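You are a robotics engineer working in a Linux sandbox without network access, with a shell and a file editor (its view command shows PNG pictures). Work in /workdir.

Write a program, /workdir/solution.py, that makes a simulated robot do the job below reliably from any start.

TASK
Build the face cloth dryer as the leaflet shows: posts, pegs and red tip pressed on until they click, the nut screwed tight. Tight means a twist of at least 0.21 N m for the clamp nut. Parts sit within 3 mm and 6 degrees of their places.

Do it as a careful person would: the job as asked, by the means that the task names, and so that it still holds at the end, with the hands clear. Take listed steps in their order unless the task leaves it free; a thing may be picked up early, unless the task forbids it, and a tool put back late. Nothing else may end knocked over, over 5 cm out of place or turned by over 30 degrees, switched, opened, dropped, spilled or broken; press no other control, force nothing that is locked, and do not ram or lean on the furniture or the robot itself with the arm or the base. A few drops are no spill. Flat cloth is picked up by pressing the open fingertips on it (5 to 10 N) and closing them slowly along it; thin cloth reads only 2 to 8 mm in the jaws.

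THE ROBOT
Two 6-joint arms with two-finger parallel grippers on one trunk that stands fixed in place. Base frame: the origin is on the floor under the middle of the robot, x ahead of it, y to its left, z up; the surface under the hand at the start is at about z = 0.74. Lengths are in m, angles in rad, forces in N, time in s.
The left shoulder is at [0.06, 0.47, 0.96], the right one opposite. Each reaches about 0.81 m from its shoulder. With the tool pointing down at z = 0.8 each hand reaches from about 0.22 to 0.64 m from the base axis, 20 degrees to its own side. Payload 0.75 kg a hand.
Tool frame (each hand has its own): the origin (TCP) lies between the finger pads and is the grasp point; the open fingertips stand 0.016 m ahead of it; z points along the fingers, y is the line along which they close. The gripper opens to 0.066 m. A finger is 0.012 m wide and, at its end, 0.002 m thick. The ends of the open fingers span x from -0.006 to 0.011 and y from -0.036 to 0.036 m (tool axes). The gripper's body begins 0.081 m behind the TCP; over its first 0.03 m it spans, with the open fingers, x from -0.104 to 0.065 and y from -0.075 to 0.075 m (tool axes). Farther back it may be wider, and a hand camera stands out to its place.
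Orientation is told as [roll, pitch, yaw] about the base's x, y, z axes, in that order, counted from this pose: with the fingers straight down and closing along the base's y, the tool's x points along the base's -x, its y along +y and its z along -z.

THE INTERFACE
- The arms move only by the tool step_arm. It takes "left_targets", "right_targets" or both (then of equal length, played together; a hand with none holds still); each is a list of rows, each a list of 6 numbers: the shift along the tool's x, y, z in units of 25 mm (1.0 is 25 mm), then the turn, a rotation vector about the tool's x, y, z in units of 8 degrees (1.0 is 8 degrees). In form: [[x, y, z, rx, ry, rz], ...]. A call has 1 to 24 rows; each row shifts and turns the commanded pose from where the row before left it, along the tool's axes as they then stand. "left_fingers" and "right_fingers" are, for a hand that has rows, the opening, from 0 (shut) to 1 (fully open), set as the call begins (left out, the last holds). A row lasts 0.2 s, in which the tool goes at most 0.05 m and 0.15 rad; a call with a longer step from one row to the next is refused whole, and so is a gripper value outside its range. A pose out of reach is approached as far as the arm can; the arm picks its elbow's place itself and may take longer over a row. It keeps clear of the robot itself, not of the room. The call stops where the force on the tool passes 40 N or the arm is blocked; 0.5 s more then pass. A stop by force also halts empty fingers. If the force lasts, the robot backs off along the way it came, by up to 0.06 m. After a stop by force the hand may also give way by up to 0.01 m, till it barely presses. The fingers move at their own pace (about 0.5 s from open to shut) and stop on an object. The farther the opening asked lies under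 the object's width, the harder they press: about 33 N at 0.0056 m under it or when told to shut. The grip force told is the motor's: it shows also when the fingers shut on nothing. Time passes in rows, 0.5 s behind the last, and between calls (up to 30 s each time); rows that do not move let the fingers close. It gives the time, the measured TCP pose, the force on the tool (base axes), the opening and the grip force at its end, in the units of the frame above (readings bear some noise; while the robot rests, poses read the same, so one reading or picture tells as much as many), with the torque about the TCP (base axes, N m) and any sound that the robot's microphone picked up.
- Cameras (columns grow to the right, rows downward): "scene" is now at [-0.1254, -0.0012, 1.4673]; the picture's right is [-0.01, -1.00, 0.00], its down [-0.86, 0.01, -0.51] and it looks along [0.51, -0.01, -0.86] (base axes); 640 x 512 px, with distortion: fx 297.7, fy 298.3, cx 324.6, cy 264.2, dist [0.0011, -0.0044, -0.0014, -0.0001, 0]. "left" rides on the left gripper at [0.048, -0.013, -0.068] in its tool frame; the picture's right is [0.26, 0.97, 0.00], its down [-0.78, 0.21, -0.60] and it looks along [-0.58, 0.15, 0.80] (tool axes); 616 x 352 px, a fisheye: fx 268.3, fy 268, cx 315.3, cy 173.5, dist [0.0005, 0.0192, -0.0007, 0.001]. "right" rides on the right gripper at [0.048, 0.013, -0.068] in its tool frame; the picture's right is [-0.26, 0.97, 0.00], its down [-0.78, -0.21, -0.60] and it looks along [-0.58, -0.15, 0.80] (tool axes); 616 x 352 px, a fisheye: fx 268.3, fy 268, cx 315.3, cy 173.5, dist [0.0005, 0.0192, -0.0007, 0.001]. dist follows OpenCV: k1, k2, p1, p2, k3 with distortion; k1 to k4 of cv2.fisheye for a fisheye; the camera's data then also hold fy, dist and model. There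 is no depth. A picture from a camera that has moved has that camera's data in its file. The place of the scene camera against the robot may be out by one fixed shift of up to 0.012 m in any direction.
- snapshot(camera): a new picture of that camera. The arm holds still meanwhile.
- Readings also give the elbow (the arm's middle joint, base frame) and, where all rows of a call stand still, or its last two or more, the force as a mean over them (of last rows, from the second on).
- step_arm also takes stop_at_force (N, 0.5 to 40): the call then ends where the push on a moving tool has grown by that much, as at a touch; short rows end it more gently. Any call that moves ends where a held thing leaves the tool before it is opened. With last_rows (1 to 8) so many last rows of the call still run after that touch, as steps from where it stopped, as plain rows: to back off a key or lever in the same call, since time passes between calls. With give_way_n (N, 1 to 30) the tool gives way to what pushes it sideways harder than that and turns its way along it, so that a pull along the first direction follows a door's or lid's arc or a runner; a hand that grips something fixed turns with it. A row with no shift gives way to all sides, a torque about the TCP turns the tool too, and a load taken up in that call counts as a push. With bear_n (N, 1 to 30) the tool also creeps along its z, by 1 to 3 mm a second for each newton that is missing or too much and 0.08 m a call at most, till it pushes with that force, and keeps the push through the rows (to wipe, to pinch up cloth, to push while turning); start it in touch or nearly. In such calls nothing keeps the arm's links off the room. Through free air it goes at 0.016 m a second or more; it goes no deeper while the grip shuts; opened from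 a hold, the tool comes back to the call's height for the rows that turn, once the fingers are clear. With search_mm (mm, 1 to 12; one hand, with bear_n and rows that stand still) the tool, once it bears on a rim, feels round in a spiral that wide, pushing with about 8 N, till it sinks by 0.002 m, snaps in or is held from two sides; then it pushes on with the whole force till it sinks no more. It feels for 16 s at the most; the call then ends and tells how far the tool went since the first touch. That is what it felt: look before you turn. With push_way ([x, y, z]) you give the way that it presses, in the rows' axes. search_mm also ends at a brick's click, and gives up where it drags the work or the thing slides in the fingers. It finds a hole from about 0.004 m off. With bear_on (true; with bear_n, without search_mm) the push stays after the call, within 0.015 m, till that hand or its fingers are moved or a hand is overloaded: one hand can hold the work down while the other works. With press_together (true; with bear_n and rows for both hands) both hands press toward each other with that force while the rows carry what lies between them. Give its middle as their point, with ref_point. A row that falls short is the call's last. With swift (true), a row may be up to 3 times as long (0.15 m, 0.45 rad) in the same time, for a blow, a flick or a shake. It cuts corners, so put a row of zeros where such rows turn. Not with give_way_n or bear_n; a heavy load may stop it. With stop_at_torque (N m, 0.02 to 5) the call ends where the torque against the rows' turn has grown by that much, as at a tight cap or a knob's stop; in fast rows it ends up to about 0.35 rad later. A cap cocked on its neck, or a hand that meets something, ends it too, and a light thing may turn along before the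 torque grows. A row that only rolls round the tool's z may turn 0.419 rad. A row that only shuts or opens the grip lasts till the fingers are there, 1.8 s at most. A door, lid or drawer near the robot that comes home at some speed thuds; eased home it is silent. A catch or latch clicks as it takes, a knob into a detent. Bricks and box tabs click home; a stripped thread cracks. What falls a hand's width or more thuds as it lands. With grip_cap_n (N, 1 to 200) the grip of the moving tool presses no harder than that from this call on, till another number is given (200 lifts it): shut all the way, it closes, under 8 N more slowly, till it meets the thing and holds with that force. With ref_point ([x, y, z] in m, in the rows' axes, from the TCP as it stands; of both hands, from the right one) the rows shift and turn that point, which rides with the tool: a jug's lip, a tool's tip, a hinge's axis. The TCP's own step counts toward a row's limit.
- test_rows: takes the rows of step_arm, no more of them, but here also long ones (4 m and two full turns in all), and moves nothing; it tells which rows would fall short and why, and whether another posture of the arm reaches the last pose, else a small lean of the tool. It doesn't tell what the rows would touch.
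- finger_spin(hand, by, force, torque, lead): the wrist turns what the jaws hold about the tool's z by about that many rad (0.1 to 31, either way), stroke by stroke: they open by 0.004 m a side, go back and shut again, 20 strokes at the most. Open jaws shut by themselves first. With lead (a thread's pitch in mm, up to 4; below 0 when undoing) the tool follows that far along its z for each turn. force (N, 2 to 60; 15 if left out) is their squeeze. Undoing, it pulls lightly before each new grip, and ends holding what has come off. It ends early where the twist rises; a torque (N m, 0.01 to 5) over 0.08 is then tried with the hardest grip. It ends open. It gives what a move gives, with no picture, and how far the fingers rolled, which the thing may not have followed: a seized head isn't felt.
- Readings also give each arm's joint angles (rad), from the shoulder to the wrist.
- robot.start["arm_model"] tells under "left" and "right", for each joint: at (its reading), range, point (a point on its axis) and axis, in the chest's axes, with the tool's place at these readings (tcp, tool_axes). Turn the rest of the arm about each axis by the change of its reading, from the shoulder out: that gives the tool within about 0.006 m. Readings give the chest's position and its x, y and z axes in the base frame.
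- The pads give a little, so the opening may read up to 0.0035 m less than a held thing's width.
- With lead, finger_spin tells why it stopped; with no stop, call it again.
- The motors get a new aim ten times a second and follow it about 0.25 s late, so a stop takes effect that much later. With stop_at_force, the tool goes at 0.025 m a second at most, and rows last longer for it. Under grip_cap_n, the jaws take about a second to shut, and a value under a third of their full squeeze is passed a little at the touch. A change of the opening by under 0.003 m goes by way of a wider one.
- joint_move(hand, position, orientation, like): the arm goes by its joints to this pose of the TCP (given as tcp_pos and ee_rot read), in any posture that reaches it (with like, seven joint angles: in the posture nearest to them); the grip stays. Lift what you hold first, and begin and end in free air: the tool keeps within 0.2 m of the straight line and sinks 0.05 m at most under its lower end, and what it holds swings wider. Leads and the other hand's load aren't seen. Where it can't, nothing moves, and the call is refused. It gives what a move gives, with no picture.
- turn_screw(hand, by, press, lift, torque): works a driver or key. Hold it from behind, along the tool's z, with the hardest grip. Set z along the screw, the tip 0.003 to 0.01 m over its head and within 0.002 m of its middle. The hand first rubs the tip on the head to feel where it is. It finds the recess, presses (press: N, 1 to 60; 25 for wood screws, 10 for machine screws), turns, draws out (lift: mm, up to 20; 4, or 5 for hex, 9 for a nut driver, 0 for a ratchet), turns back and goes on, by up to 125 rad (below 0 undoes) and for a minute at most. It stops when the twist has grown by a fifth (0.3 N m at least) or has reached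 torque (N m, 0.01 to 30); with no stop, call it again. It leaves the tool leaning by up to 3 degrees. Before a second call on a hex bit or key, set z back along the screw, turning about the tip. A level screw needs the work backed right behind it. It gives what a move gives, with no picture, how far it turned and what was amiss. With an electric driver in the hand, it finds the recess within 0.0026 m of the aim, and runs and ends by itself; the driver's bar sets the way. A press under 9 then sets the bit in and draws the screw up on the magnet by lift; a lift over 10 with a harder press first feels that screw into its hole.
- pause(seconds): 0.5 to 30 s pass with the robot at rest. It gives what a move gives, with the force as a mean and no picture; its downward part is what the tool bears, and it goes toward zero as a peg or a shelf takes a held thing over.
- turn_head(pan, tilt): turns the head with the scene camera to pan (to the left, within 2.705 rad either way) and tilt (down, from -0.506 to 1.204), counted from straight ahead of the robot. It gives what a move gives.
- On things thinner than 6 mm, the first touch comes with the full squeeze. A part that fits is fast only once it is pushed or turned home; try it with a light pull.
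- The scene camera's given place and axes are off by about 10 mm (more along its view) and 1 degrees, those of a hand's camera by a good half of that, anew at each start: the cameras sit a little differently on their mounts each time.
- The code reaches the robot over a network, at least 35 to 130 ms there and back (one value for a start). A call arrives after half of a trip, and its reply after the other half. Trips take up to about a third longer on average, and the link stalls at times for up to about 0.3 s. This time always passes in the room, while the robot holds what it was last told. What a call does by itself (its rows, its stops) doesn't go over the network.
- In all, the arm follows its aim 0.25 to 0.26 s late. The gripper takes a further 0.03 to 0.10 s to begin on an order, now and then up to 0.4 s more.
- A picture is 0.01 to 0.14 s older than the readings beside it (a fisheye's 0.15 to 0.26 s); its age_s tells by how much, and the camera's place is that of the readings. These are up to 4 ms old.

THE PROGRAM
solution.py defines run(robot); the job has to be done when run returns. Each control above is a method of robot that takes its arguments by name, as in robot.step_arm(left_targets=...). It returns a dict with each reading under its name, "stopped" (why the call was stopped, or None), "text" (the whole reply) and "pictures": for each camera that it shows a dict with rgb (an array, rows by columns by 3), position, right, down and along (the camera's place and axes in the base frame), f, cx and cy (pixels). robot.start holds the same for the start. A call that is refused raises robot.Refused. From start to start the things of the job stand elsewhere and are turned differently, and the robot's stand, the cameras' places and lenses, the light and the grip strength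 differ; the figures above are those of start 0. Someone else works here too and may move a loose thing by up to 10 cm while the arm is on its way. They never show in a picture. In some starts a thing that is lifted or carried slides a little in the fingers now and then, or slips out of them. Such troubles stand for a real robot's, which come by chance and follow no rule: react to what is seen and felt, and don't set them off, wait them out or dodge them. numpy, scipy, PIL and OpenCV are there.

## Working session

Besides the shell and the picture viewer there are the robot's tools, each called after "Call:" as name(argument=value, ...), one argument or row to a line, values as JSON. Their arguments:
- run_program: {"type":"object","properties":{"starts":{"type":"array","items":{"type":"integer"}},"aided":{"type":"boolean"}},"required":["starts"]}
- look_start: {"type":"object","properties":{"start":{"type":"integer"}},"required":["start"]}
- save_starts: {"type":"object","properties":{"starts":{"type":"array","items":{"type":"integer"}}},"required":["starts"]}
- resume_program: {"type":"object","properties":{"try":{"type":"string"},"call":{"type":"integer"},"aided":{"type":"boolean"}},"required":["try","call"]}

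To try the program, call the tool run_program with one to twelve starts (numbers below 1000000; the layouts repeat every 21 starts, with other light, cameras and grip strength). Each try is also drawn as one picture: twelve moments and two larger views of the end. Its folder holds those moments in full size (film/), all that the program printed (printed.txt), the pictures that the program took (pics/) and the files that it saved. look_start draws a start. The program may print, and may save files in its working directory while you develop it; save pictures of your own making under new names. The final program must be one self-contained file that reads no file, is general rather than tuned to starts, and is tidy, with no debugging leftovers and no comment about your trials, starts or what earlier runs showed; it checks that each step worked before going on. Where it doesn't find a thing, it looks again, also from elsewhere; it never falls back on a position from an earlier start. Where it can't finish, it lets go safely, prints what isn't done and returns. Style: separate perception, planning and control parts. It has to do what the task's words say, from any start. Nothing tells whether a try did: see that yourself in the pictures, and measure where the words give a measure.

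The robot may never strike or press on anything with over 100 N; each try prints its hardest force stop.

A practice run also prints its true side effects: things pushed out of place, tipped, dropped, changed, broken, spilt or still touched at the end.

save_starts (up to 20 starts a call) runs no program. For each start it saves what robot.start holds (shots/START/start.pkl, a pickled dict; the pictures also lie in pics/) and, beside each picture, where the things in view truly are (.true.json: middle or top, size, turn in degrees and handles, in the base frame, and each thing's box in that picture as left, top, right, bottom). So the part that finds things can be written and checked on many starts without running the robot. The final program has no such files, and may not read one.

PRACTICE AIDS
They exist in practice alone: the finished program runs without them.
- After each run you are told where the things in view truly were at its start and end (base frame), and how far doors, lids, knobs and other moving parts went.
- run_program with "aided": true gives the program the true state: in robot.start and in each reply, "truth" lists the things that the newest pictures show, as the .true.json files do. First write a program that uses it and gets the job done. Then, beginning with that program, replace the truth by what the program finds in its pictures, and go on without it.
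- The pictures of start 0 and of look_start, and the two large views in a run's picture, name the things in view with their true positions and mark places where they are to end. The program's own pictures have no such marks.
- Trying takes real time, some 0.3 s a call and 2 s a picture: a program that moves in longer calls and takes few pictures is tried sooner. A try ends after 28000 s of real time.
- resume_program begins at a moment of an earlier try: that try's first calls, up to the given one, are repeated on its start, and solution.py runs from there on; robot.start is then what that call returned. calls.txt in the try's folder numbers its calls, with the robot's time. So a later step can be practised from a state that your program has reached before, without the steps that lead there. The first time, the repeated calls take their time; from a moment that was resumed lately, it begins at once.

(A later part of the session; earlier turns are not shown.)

View /workdir/v/a.png

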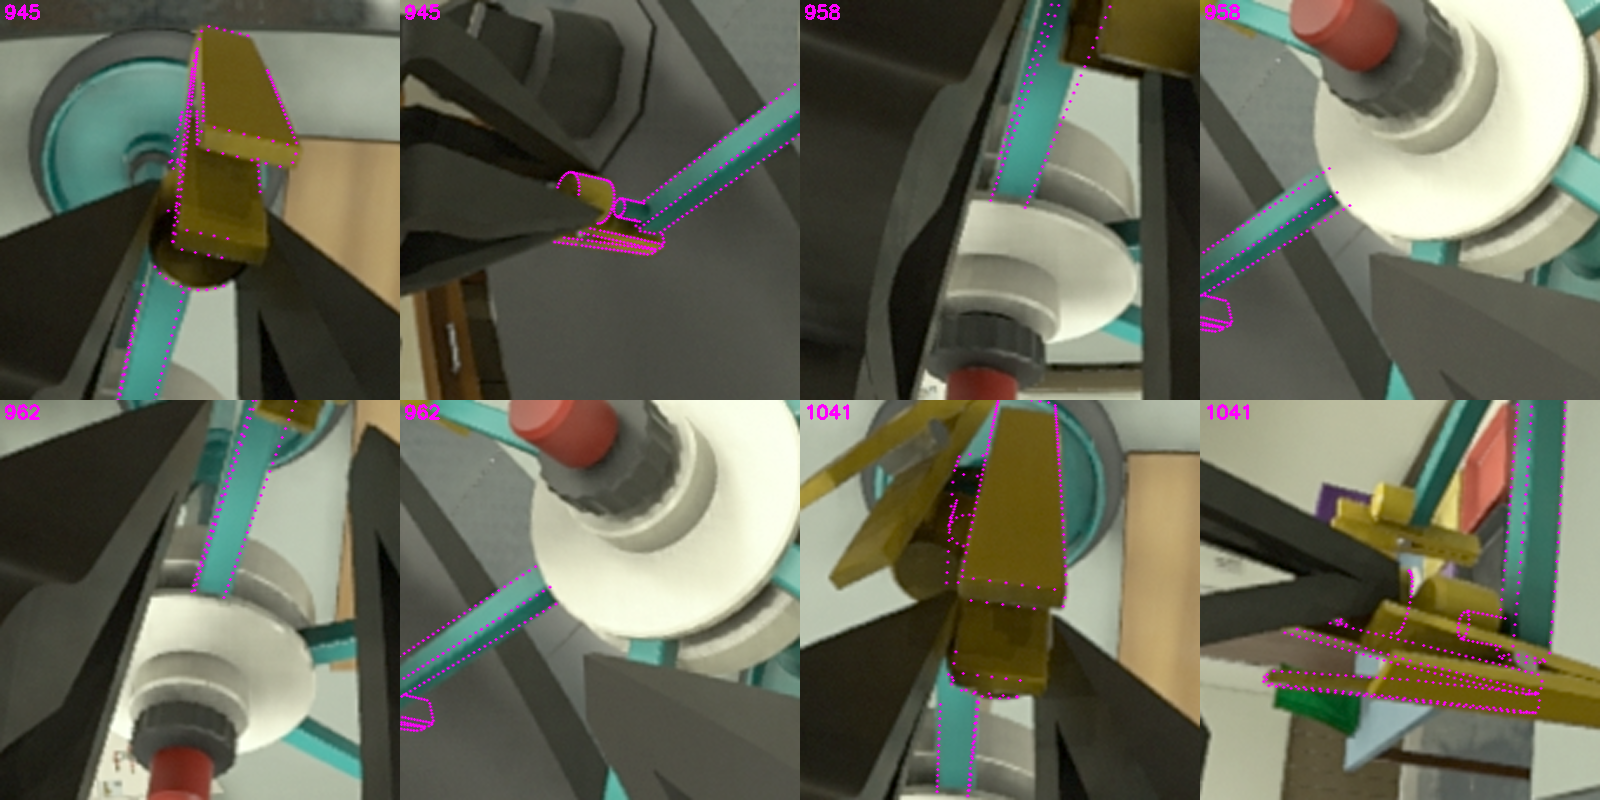

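```bash
cd /workdir; wc src/*; cat src/k_task.py
```

```text
   342   1897  14695 src/a_geometry.py
    72    478   3452 src/b_kinematics.py
   181    756   5753 src/c_shapes.py
   484   2899  25391 src/d_vision.py
   291   1935  16254 src/e_search.py
   198   1263  10234 src/f_clearance.py
   169   1233   9218 src/g_parts.py
   427   3054  25667 src/h_planner.py
   320   1821  15905 src/i_control.py
   241   1499  13711 src/j_scout.py
   654   3421  32153 src/k_task.py
  3379  20256 172433 total


# ======================================================================
# The job
# ======================================================================

def note(*words):
    print(*words)


def in_lane(part, lane):
    return part.kind.cloud.room(part.pose[None], lane, 9 * MM)[0] < 8 * MM


class Builder:
    PATIENCE = 12

    def __init__(self, robot):
        self.rng = np.random.default_rng(0)
        self.world = World(make_hands(robot.start))
        self.link = Link(robot, self.world.hands)
        self.planner = Planner(self.world, self.rng)
        self.mover = Mover(self.link, self.world, self.rng)
        self.scout = Scout(self.link, self.world, self.planner, self.mover, self.rng)
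        self.servos = self.mover.servos

    # ---- taking, handing over and putting down

    def close_on(self, hand, part, grip, width, gap, approach=None, span=None):
        """Bring the open fingers from where they hover to a grip, or askew of it to straddle a wider span, and shut them."""
        approach, span = (grip, width) if approach is None else (approach, span)
        servo, goal = self.servos[hand], part.pose @ approach
        try:
            for back, step, tolerance in ((12, 12, [1.2, 1.2, 3]), (0, 5, [1.8, 1.8, 1.3])):
                if servo.line(goal @ shift(z=-back * MM), step * MM, span + 2 * gap if back else None):
                    raise Trouble(f"the fingers are blocked on their way to the {part.name}")
                servo.settle(goal @ shift(z=-back * MM), np.array(tolerance) * MM, 2)
            miss = (inv(goal) @ hand.tool)[:3, 3]
            servo.fingers(0)
            note("  grip", part.name, hand.name, "miss", np.round(miss / MM, 1), "width %.1f/%.1f" % (hand.opening / MM, width / MM))
            if not width - 5 * MM < hand.opening < span + 3.5 * MM:
                raise Trouble(f"the fingers missed the {part.name}")
        except Trouble:
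            part.failures += 1
            servo.fingers(max(span, hand.opening) + 2 * gap)
            servo.line(hand.tool @ shift(z=-self.planner.HOVER))
            raise
        hand.load, hand.grip, hand.width = part, grip @ shift(*miss * [1, 0, 1]), width

    def let_go(self, hand, gap=Kind.GAP):
        servo, hand.load = self.servos[hand], None
        servo.fingers(hand.width + 2 * gap)
        servo.line(hand.tool @ shift(z=-self.planner.BACK - 5 * MM))

    def as_expected(self, hand, part):
        """Measure a part that lies on the table from where a hand hovers; False if it lies otherwise than was thought."""
        expected = part.pose
        share, = self.scout.measure([self.link.picture(hand)], {part: spread([3, 3, 1], [3, 3, 4])}, reconsider=True)
        note("  look", part.name, "%.2f" % share, fmt(offset(part.pose, expected)))
        if share < self.scout.PLAIN - 0.08 * part.doubts:
            part.pose, part.doubts = expected, part.doubts + 1
            if part.colour:
                part.lose()
            raise Trouble(f"the {part.name} is not where it was seen")
        return not part.shape.differs(part.pose, expected)

    def take(self, part, choices, i):
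        """Close on a part that lies on the table; False if that has to be planned anew."""
        hand = choices.hand
        approach, span, _, index = (column[i] for column in part.kind.approaches)
        part.pose = choices.poses[i]
        hover = part.pose @ approach @ shift(z=-self.planner.HOVER)
        q, narrow = hand.nearest(hover, choices.postures[i]), span + 2 * choices.gaps[i]
        roomy = gripper_room(hover[None], WIDE_OPEN, self.world.obstacles())[0] > 7 * MM
        self.mover.make_room(hand, [q, choices.postures[i]])
        self.mover.travel(hand, q, WIDE_OPEN if roomy else narrow)
        if not self.as_expected(hand, part):
            return False
        self.close_on(hand, part, part.kind.grips[index], part.kind.widths[index], choices.gaps[i], approach, span)
        return True

    def pick(self, part, choices, i):
        if not self.take(part, choices, i):
            return None
        hand = choices.hand
        self.servos[hand].line(raised(hand.tool, self.planner.LIFT + 3 * MM))
        return hand

    def put_down(self, hand, poses):
        """Put the held part down in one of these poses or, failing that, on a free place."""
        part, servo = hand.load, self.servos[hand]
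        near = (spot for anyhow in (False, True)
                for spot in islice(self.planner.handy_spots(part, hand, self.world.foot.middle, anyhow=anyhow), 15))
        while True:
            choice = self.planner.placings(hand, part, poses, joining=False, held=True) if len(poses) else None
            if choice and np.isfinite(choice.costs[0]):
                break
            poses = next(near, None)
            if poses is None:
                raise Trouble(f"there is no place for the {part.name}")
        q = hand.nearest(raised(choice.poses[0], self.planner.LIFT) @ hand.grip, choice.postures[0])
        self.mover.make_room(hand, [q, choice.postures[0]])
        self.mover.travel(hand, q)
        servo.line(raised(choice.poses[0], 7 * MM) @ hand.grip)
        servo.line(raised(choice.poses[0], -2 * MM) @ hand.grip, step=3 * MM)
        rested = shift(*(part.middle - apply(choice.poses[0], part.shape.middle)) * [1, 1, 0]) @ choice.poses[0]
        self.let_go(hand, choice.gaps[0])
        part.pose = rested
        if self.scout.measure([self.link.picture(hand)], {part: spread([4, 4, 1], [3, 3, 6])})[0] < self.scout.SURE:
            part.pose = rested

    def hand_over(self, giver, costs, copies):
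        """Pass the held part to the other hand, in the cheapest of its grips that both arms can meet for."""
        part, taker = giver.load, giver.other
        kind = part.kind
        for i in varied(kind.grips, costs, 8):
            grip = kind.shape.copies[copies[i]] @ kind.grips[i]
            meeting = self.planner.meeting(giver, grip)
            if meeting:
                break
        else:
            raise Trouble(f"the hands cannot meet to pass the {part.name}")
        self.mover.make_room(giver, [meeting[0]])
        self.mover.travel(giver, meeting[0])
        hover = taker.nearest(part.pose @ grip @ shift(z=-self.planner.HOVER), meeting[1])
        self.mover.travel(taker, hover, 50 * MM, may_send_away=False)
        pictures = [self.link.picture(giver), self.link.picture(taker)]
        before = part.pose
        share, = self.scout.measure(pictures, {part: held_doubt(giver) + spread(2.5, 0.5)}, anchor=1, reconsider=True)
        note("  meet", part.name, "%.2f" % share, np.round(offset(part.pose, before) / ([MM] * 3 + [DEG] * 3), 1))
        part.pose = part.pose if share > self.scout.SURE else before
        giver.grip = inv(part.pose) @ giver.tool
        if part.shape.differs(part.pose, before) and np.linalg.norm(offset(part.pose, before)[3:]) > 0.4:
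            return giver
        part.pose = part.pose @ kind.shape.copies[copies[i]]
        giver.grip = inv(part.pose) @ giver.tool
        self.close_on(taker, part, kind.grips[i], kind.widths[i], kind.GAP)
        self.let_go(giver)
        return taker

    def fetch(self, parts, places):
        """Get one of these like parts into a hand, in a grip that is fit for joining it at one of the places."""
        planner, kind = self.planner, parts[0].kind
        goals = [parent.pose @ seat for parent, seat in places]
        levels = planner.prospects(parts[0], goals)
        hand, handovers = next((hand for hand in self.world.hands if hand.load), None), 0
        for _ in range(10):
            if not hand:
                known = [part for part in parts if part.pose is not None and not part.parent]
                if not known:
                    raise Trouble(f"no {parts[0].name} is to be found")
                cost, part, choices, i = planner.best_pick(known, levels[-1])
                note(" pick", parts[0].name, "%.2f" % cost, choices and choices.hand.name,
                     [[round(float(level[h].min()), 2) for h in self.world.hands] for level in levels])
                if kind.stands and cost > planner.REGRASP + 0.5:
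                    if self.ferry(known[0], levels[0], cost):
                        continue
                if not np.isfinite(cost) or part.failures % 3 == 2:
                    if self.drag(part if np.isfinite(cost) else known[0]):
                        continue
                if not np.isfinite(cost):
                    raise Trouble(f"there is no way to take the {parts[0].name}")
                hand, handovers = self.pick(part, choices, i), 0
                continue
            direct = planner.placings(hand, hand.load, goals, joining=True, held=True).costs[0]
            if kind.stands:
                return hand
            costs, copies = planner.partners(kind, hand.grip, hand.width)
            costs = costs + planner.HANDOVER + kind.weakness + levels[1 if handovers % 3 == 0 else 0][hand.other]
            note("  direct %.2f handover %.2f" % (direct, costs.min()))
            if np.isfinite(direct) and direct <= costs.min() + 0.2:
                return hand
            hand, handovers = self.hand_over(hand, costs, copies), handovers + 1
        raise Trouble(f"the {parts[0].name} could not be brought into a good grip")

    def move(self, part, poses, choices, i):
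        hand = self.pick(part, choices, i)
        if hand:
            self.put_down(hand, poses)

    def ferry(self, part, onward, direct_cost=np.inf):
        """Move a part to where it is easier to take, if that is worth it."""
        for cost, poses in self.planner.ferry_spots(part, onward):
            first, choices, i = self.planner.best_move(part, poses)
            note("  ferry %.2f + %.2f" % (first, cost))
            if 0.5 * first + self.planner.REGRASP + cost < direct_cost:
                self.move(part, poses, choices, i)
                return True
        return False

    def drag(self, part):
        """Draw a part that is hard to take to a better place, with the shut fingertips pressed on it; False if there is no way."""
        plan = self.planner.dragging(part)
        if not plan:
            return False
        hand, q, tool, way = plan
        servo, expected, hover = self.servos[hand], part.middle, hand.nearest(raised(tool, self.planner.LIFT), q)
        self.mover.make_room(hand, [hover, q])
        self.mover.travel(hand, hover, 30 * MM)
        if not self.as_expected(hand, part):
            return True
        tool = shift(*part.middle - expected) @ tool
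        note("  drag", part.name, part.middle, way, q)
        servo.line(raised(tool, 8 * MM), opening=0.0)
        servo.settle(raised(tool, 8 * MM), np.array([1.5, 1.5, 3]) * MM, 2)
        servo.line(tool, 3 * MM)
        servo.press(tool[:3, 3], -np.outer([2, 4, 4], EZ), -np.outer([1, 1, 1], EZ))
        note("  pressed", fmt(offset(hand.tool, tool)))
        servo.line(shift(*way) @ hand.tool, 5 * MM, force=1.5 * unit(way) - 4 * EZ)
        note("  dragged", fmt(offset(hand.tool, tool)))
        servo.line(raised(hand.tool, self.planner.LIFT))
        part.pose, part.failures = shift(*way / 2) @ part.pose, 0
        part.lose()
        self.scout.search_missing(part.name)
        return True

    # ---- making room for the dryer

    def tidy(self, part, dryer, lane):
        """Move a part if it lies in the foot's lane, or if it would be hard to take once the dryer stands."""
        world, planner, kind = self.world, self.planner, part.kind
        anyhow = onward = {hand: np.zeros(len(kind.grips)) for hand in world.hands}
        with world.imagining(dryer, part.name):
            if kind.stands:
                onward = planner.prospects(part, [dryer[part.name][0].pose])[0]

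        def later(poses=None):
            with world.imagining(dryer, part.name):
                return planner.best_pick([part], onward, poses)[0] - min(costs.min() for costs in onward.values())

        for _ in range(5):
            if part.pose is None:
                return
            now, then, blocking = planner.best_pick([part], anyhow)[0], later(), in_lane(part, lane)
            if now > 2 and min(hand.reach(part.middle) for hand in world.hands) > 0.66 and self.drag(part):
                continue
            if not blocking and (then < 1 or then < now + 0.7):
                return
            note(" tidy", part.name, part.middle, "lane" if blocking else "later %.1f" % then)
            receiver = min(world.hands, key=lambda hand: onward[hand].min() + 10 * hand.reach(part.middle))
            best = (np.inf,)
            for poses in islice(planner.handy_spots(part, receiver, dryer["foot"][0].middle, lane), 8):
                if not kind.stands or later(poses) < (2 if blocking else min(2, then - 0.6)):
                    best = min(best, (*planner.best_move(part, poses), poses), key=lambda option: option[0])
                if best[0] < 1:
                    break
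            if np.isfinite(best[0]):
                hand = self.pick(part, *best[1:3])
                if hand:
                    with world.imagining(dryer, part.name):
                        choice = planner.placings(hand, part, best[3], joining=False, held=True)
                    self.put_down(hand, choice.poses[:1] if np.isfinite(choice.costs[0]) else best[3])
                continue
            own = {receiver: anyhow[receiver], receiver.other: anyhow[receiver] + np.inf}
            if not ((blocking or then > 2.5) and self.ferry(part, own, planner.best_pick([part], own)[0] + planner.REGRASP)):
                return

    def place_foot(self):
        """Slide the foot to where both hands can work on it, once the way is clear."""
        world, foot = self.world, self.world.foot
        for attempt in range(7):
            site = self.planner.foot_site() if attempt < 6 else foot.pose[:3, 3]
            note("site", site, "from", foot.pose[:3, 3], [round(float(h.reach(site)), 3) for h in world.hands])
            way = (site - foot.pose[:3, 3]) * [1, 1, 0]
            lane = [foot.moved(shift(*way * share) @ foot.pose) for share in np.linspace(0.1, 1, 10)]
            there = np.linalg.norm(way) < 5 * MM
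            if there or not attempt or any(in_lane(part, lane) for part in world.loose()):
                for part in world.loose():
                    self.tidy(part, world.finished(site), lane)
            if there:
                return
            if not any(in_lane(part, lane) for part in world.loose()):
                self.slide_foot(way)
< truncated lines 287-346 >
...ps failing in its present grip, and look for what is missing."""
        world = self.world
        if world.surveyed and world.open_steps():
            wanted = world.open_steps()[0][0] if world.foot_placed else "foot"
            for hand in world.hands:
                if hand.load and (hand.load.name != wanted or troubles % 3 == 0):
                    self.put_down(hand, [])
            self.scout.search_missing(wanted)
            if world.foot.pose is None:
                raise Trouble("the foot is not to be found")

    def finish(self):
        """Leave the hands empty and clear, and tell what is not done."""
        world = self.world
        for hand in sorted(world.hands, key=lambda hand: not hand.load):
            try:
                if hand.load:
                    self.put_down(hand, [])
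                self.mover.rest(hand)
            except Exception as trouble:
                print(f"the {hand.name} arm stays where it is:", trouble)
        undone = [f"{name} ({len(places)} to go)" for name, places in world.open_steps()]
        undone += [part.fault for part in world.built() if part.fault]
        print("not done: " + ", ".join(undone) if undone else "the dryer is built")

    def build(self):
        troubles = 0
        while troubles < self.PATIENCE:
            try:
                if troubles:
                    self.recover(troubles)
                if not self.next_step():
                    break
                troubles = 0
            except Exception as trouble:
                print("trying again:", trouble)
                note(traceback.format_exc()) if not isinstance(trouble, Trouble) else None
                troubles += 1
        self.finish()


def fmt(twist):
    return np.round(twist / ([MM] * 3 + [DEG] * 3), 1)


class Joining:
    """Puts the part that a hand holds on its seat, while the other hand watches."""

    PECKS = np.array([[0, 0], [0, 0], [1, 0], [-1, 0], [0, 1], [0, -1], [2, 0], [-2, 0]]) * 1.2 * MM

    def __init__(self, builder, hand, places):
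        self.builder, self.hand, self.part, self.servo = builder, hand, hand.load, builder.servos[hand]
        self.kind, self.world, self.link = self.part.kind, builder.world, builder.link
        self.choice = builder.planner.placings(hand, self.part, [parent.pose @ seat for parent, seat in places], joining=True, held=True)
        if not np.isfinite(self.choice.costs[0]):
            raise Trouble(f"the {self.part.name} cannot be joined in this grip")
        self.parent = places[self.choice.which[0]][0]
        self.seat = inv(self.parent.pose) @ self.choice.poses[0]
        self.watched, self.clicks, self.aside = False, self.link.clicks, np.zeros(2)

    @property
    def home(self):
        return self.parent.pose @ self.seat

    def tool_at(self, height):
        return self.home @ shift(*self.aside, height) @ self.hand.grip

    def astray(self):
        """The twist from the seat to the part, in the seat's axes."""
        return offset(inv(self.home) @ self.part.pose, np.eye(4))

    @property
    def fast(self):
        return self.link.clicks > self.clicks

    @property
    def inside(self):
        astray = self.astray()
        return np.linalg.norm(astray[:2]) < 4 * MM and astray[2] < self.kind.entry - 3 * MM

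    @property
    def done(self):
        return self.fast if self.kind.clicks else self.astray()[2] < self.kind.slack

    # ---- looking

    def pictures(self):
        return [self.link.picture(eye) for eye in (self.hand, self.hand.other)[:1 + self.watched]]

    def look(self, pictures, *doubts):
        """Measure the part and its counterpart against each other; tell whether both are confirmed.

        Of the fits with each of the doubts, a later one has to be plainly better to be preferred.
        """
        hand, part, scout = self.hand, self.part, self.builder.scout
        post, hub = (self.world.parts[name][0] for name in ("threaded post", "hub"))
        guide = together([post, hub] if hub.parent and self.parent in (post, hub) else [self.parent])
        before, was, fits = part.pose, guide.pose, []
        if self.inside:
            part.pose = shift(*self.home[:3, :2] @ -self.astray()[:2]) @ before
            fits.append((scout.measure_joined(pictures, part, guide), part.pose, guide.pose))
        for doubt in doubts:
            part.pose, guide.pose = before, was
            shares = scout.measure(pictures, {part: doubt, guide: spread([2.5, 2.5, 2], [0.8, 0.8, 3])})
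            fits.append((shares, part.pose, guide.pose))
        note("  fits", *[np.round(fit[0], 2) for fit in fits]) if len(fits) > 1 else None
        shares, part.pose, guide.pose = fits[np.argmax([sum(fit[0]) - 0.04 * i for i, fit in enumerate(fits)])]
        seen = min(shares[:1 + self.watched]) > Scout.SURE
        note("  moved", fmt(offset(part.pose, before)))
        if seen:
            self.world.correct(guide.members[0], guide.pose)
        else:
            part.pose = before
        if hand.load:
            hand.grip = inv(part.pose) @ hand.tool
        note("  joint", np.round(shares, 2), fmt(offset(guide.pose, was)), "astray", fmt(self.astray()))
        return seen

    def confirm(self, pictures=None):
        """Look at the held part, and once more with wider doubts if that does not do."""
        pictures, doubt = pictures or self.pictures(), square_up(self.hand)
        if not (self.look(pictures, doubt / 16, doubt) or self.look(pictures, 4 * doubt, 9 * held_doubt(self.hand))):
            raise Trouble(f"the {self.part.name} and the {self.parent.name} are not seen as expected")
        if np.linalg.norm(self.astray()[3:]) > 25 * DEG:
            raise Trouble(f"the {self.part.name} has turned in the fingers")
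        if not (self.inside or np.isfinite(self.hand.strain(self.hand.nearest(self.tool_at(0), self.hand.joints)))):
            raise Trouble(f"the {self.part.name} cannot be joined as it lies in the fingers")

    def check(self):
        """Look for the part in its joint, once the fingers are off it."""
        part, pictures = self.part, self.pictures()
        guesses = [part.pose] * (part.pose is not None) + [self.home @ shift(z=self.kind.entry * share) for share in (0.1, 0.6, 1)]
        for guess in guesses:
            part.pose = guess
            if self.look(pictures, spread([2, 2, 4], [2, 2, 4])) and np.linalg.norm(self.astray()[:2]) < 4 * MM:
                break
        else:
            part.pose = self.home
            if not self.fast:
                part.lose()
                raise Trouble(f"the {part.name} is not on its seat")
        note("  RESULT", part.name, "clicks", self.link.clicks - self.clicks, fmt(self.astray()))

    # ---- moving

    def sweep(self):
        """The postures that the arm takes at work, with the first at the joint's mouth and the last well over it."""
        return [self.hand.nearest(T, self.choice.postures[0]) for T in
                (self.tool_at(self.kind.entry), self.tool_at(0), self.tool_at(0) @ shift(z=-Planner.BACK),
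                 self.tool_at(self.kind.lift))]

    def approach(self):
        hand, mover, postures = self.hand, self.builder.mover, self.sweep()
        mover.make_room(hand, postures)
        mover.travel(hand, postures[-1])
        points = apply(self.home, grid([-0.006, -0.006, 0.004], [0.006, 0.006, self.kind.entry + 0.016], 0.012).reshape(-1, 3))
        self.watched = self.builder.scout.watch(hand.other, points, hand, postures)
        pictures = self.pictures()
        if self.parent.name == "arm":
            self.builder.scout.measure_crown(pictures)
        self.confirm(pictures)

    def hover(self, height, tolerance):
        """Come to a height over the seat, centred to within the tolerance."""
        self.servo.settle(self.tool_at(height), np.array([tolerance, tolerance, 2 * MM]), 4, inv(self.hand.grip)[:3, 3])

    def push(self, height, force):
        """Bear toward a height over the seat while the push leans round in a circle, so that the bevels guide the part."""
        around, axes = np.vstack([np.c_[regular(10, 1.0), np.zeros(10)], np.zeros((2, 3))]), self.home[:3, :3].T
        forces = min(0.3 * force, 2.5) * around - force * EZ
        self.servo.press(self.part.pose[:3, 3], forces @ axes, (around - EZ) @ axes, self.tool_at(height))
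        note("  push %2d" % force, fmt(self.astray()))

    def enter(self):
        """Set the part on the mouth of the joint and push; tell whether it went in."""
        entry = self.kind.entry
        self.hover(entry + 3.5 * MM, 0.8 * MM)
        note("  hover  ", fmt(self.astray()), np.round(self.aside / MM, 1))
        self.servo.touch(self.tool_at(entry - 2 * MM), np.array([0.5, 0.5, 1.5]) * MM, inv(self.hand.grip)[:3, 3])
        note("  touch  ", fmt(self.astray()))
        for force in (4, 8):
            self.push(entry - 2 * MM, force)
            if self.fast or self.astray()[2] < entry - 4 * MM:
                return True
        return False

    def insert(self):
        """Try where the joint is seen, then round about; most of all along the line of sight, where pictures tell least."""
        kind, eye = self.kind, self.hand.other if self.watched else self.hand
        if kind.clear > kind.entry:
            self.servo.line(self.tool_at(kind.clear + 8 * MM))
            self.confirm()
            self.hover(kind.clear + 4 * MM, 1.2 * MM)
        x, y, _ = apply(inv(self.home), (eye.tool @ eye.rig.mount)[:3, 3])
        for peck in self.PECKS:
            self.aside = rz(np.arctan2(y, x))[:2, :2] @ peck
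            self.servo.line(self.tool_at(kind.entry + 7 * MM))
            self.confirm()
            if self.enter():
                return
        raise Trouble(f"the {self.part.name} does not go in")

    def drive(self, forces=(4, 8, 13, 19, 26)):
        """Push the part down to its seat, harder only where it sticks, and on till it clicks if it is one that does."""
        level = 0
        for _ in range(10):
            height = self.astray()[2]
            self.push(max(height - 6 * MM, 0), forces[level])
            if self.fast if self.kind.clicks else level and self.astray()[2] < 2 * MM:
                break
            level += self.astray()[2] > height - 1.5 * MM or self.astray()[2] < 3 * MM
            if level == len(forces):
                break
        self.servo.relax()

    def fasten(self):
        """Drive the part home; if no click tells that it is, see where it has got to, for it may slide in the fingers."""
        for _ in range(2):
            self.drive()
            if self.fast:
                return
            self.confirm()
            if not self.inside:
                raise Trouble(f"the {self.part.name} has missed its joint")
            if self.done:
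                return

    def run(self):
        builder, hand, part, gap = self.builder, self.hand, self.part, self.choice.gaps[0]
        self.approach()
        for attempt in range(4):
            try:
                builder.close_on(hand, part, hand.grip, hand.width, gap) if attempt else self.insert()
                self.fasten()
            except Trouble as trouble:
                if hand.load and not (self.fast or self.inside):
                    self.servo.line(raised(hand.tool, self.kind.lift - self.astray()[2]))
                    raise
                print(trouble)
            builder.let_go(hand, gap)
            self.check()
            if self.done:
                break
        else:
            part.fault = f"the {part.name} is not surely home"
        part.parent, part.seat = self.parent, self.seat
        if part.name == "hub":
            self.parent.pose = part.pose @ inv(self.seat)


class Screwing(Joining):
    """Sets the nut on its thread, runs it down with a light grip and turns it tight with a firm one."""

    TIGHT, TORQUE = 0.29, 0.33
    LIGHT_GRIP, FULL_GRIP = 10, 200
    fast = done = False

    def sweep(self):
        postures = super().sweep()
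        return postures[:1] + [q + [0, 0, 0, 0, 0, roll] for q in postures[:2] for roll in np.arange(1, 8) * np.pi / 4] + postures[1:]

    def roll_range(self):
        """How far the wrist can roll back and on from where it is."""
        rolls, q = np.arange(0, 3.0, 0.05), self.hand.joints
        free = np.isfinite(self.hand.strain(np.c_[np.tile(q[:5] + [0, 0, 0, 0, 0.02], (len(rolls), 1)), rolls]))
        return np.array([-1, 1]) * rolls[free].max(initial=1.0) - q[5]

    def bear(self):
        down = -self.home[None, :3, 2].repeat(2, 0)
        self.servo.press(self.part.pose[:3, 3], 3 * down, down)

    def regrip(self):
        """Let go, roll back, look, and take the nut lightly with the wrist's axis on the rod's."""
        hand, part, servo = self.hand, self.part, self.servo
        servo.relax()
        hand.load = None
        servo.fingers(hand.width + 16 * MM)
        servo.roll(self.roll_range()[0])
        if not self.look(self.pictures(), spread([1, 1, 3], [1.5, 1.5, 1])):
            raise Trouble("the nut is not seen on its thread")
        upright = turn_onto(hand.tool[:3, 2], -self.home[:3, 2]) @ hand.tool[:3, :3]
        tip = EZ * FINGERTIP[2]
        goal = frame(upright, apply(self.home, EZ * (self.astray()[2] + 4.5 * MM))) @ shift(*-tip)
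        servo.settle(goal, np.array([0.8, 0.8, 1.3]) * MM, 4, tip)
        servo.fingers(0, grip_cap_n=self.LIGHT_GRIP)
        note("  regrip", fmt(offset(goal, hand.tool)), "%.1f" % (hand.opening / MM))
        hand.load, hand.grip = part, inv(part.pose) @ hand.tool

    def tighten(self):
        """Turn slowly with a firm grip; tell whether the nut then withstands the torque."""
        self.servo.fingers(0, grip_cap_n=self.FULL_GRIP)
        for _ in range(4):
            if self.roll_range()[1] > 0.6 and self.servo.roll(0.5, 0.025, stop_at_torque=self.TORQUE):
                if self.servo.twist(self.TIGHT):
                    return True
            note("  slow", self.hand.joints[5], self.link.reading[self.hand.name + "_wrist_torque"])
        return False

    def fasten(self):
        hand, servo = self.hand, self.servo
        if not self.fast:
            self.drive((4, 8))
        try:
            for _ in range(14):
                self.bear()
                self.fast = True
                stopped = servo.roll(self.roll_range()[1], stop_at_torque=0.15)
                note("  STROKE", stopped, hand.joints[5], fmt(self.astray()), self.link.reading[hand.name + "_wrist_torque"])
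                self.done = bool(stopped) and self.astray()[2] < 5.5 * MM and self.tighten()
                if self.done:
                    break
                self.regrip()
            servo.relax()
        finally:
            servo.fingers(hand.width + 2 * Kind.GAP, grip_cap_n=self.FULL_GRIP)
            hand.load = None
        for arm in self.world.parts["arm"]:
            arm.pose = arm.parent.pose @ arm.seat if arm.parent else arm.pose


def run(robot):
    Builder(robot).build()
```

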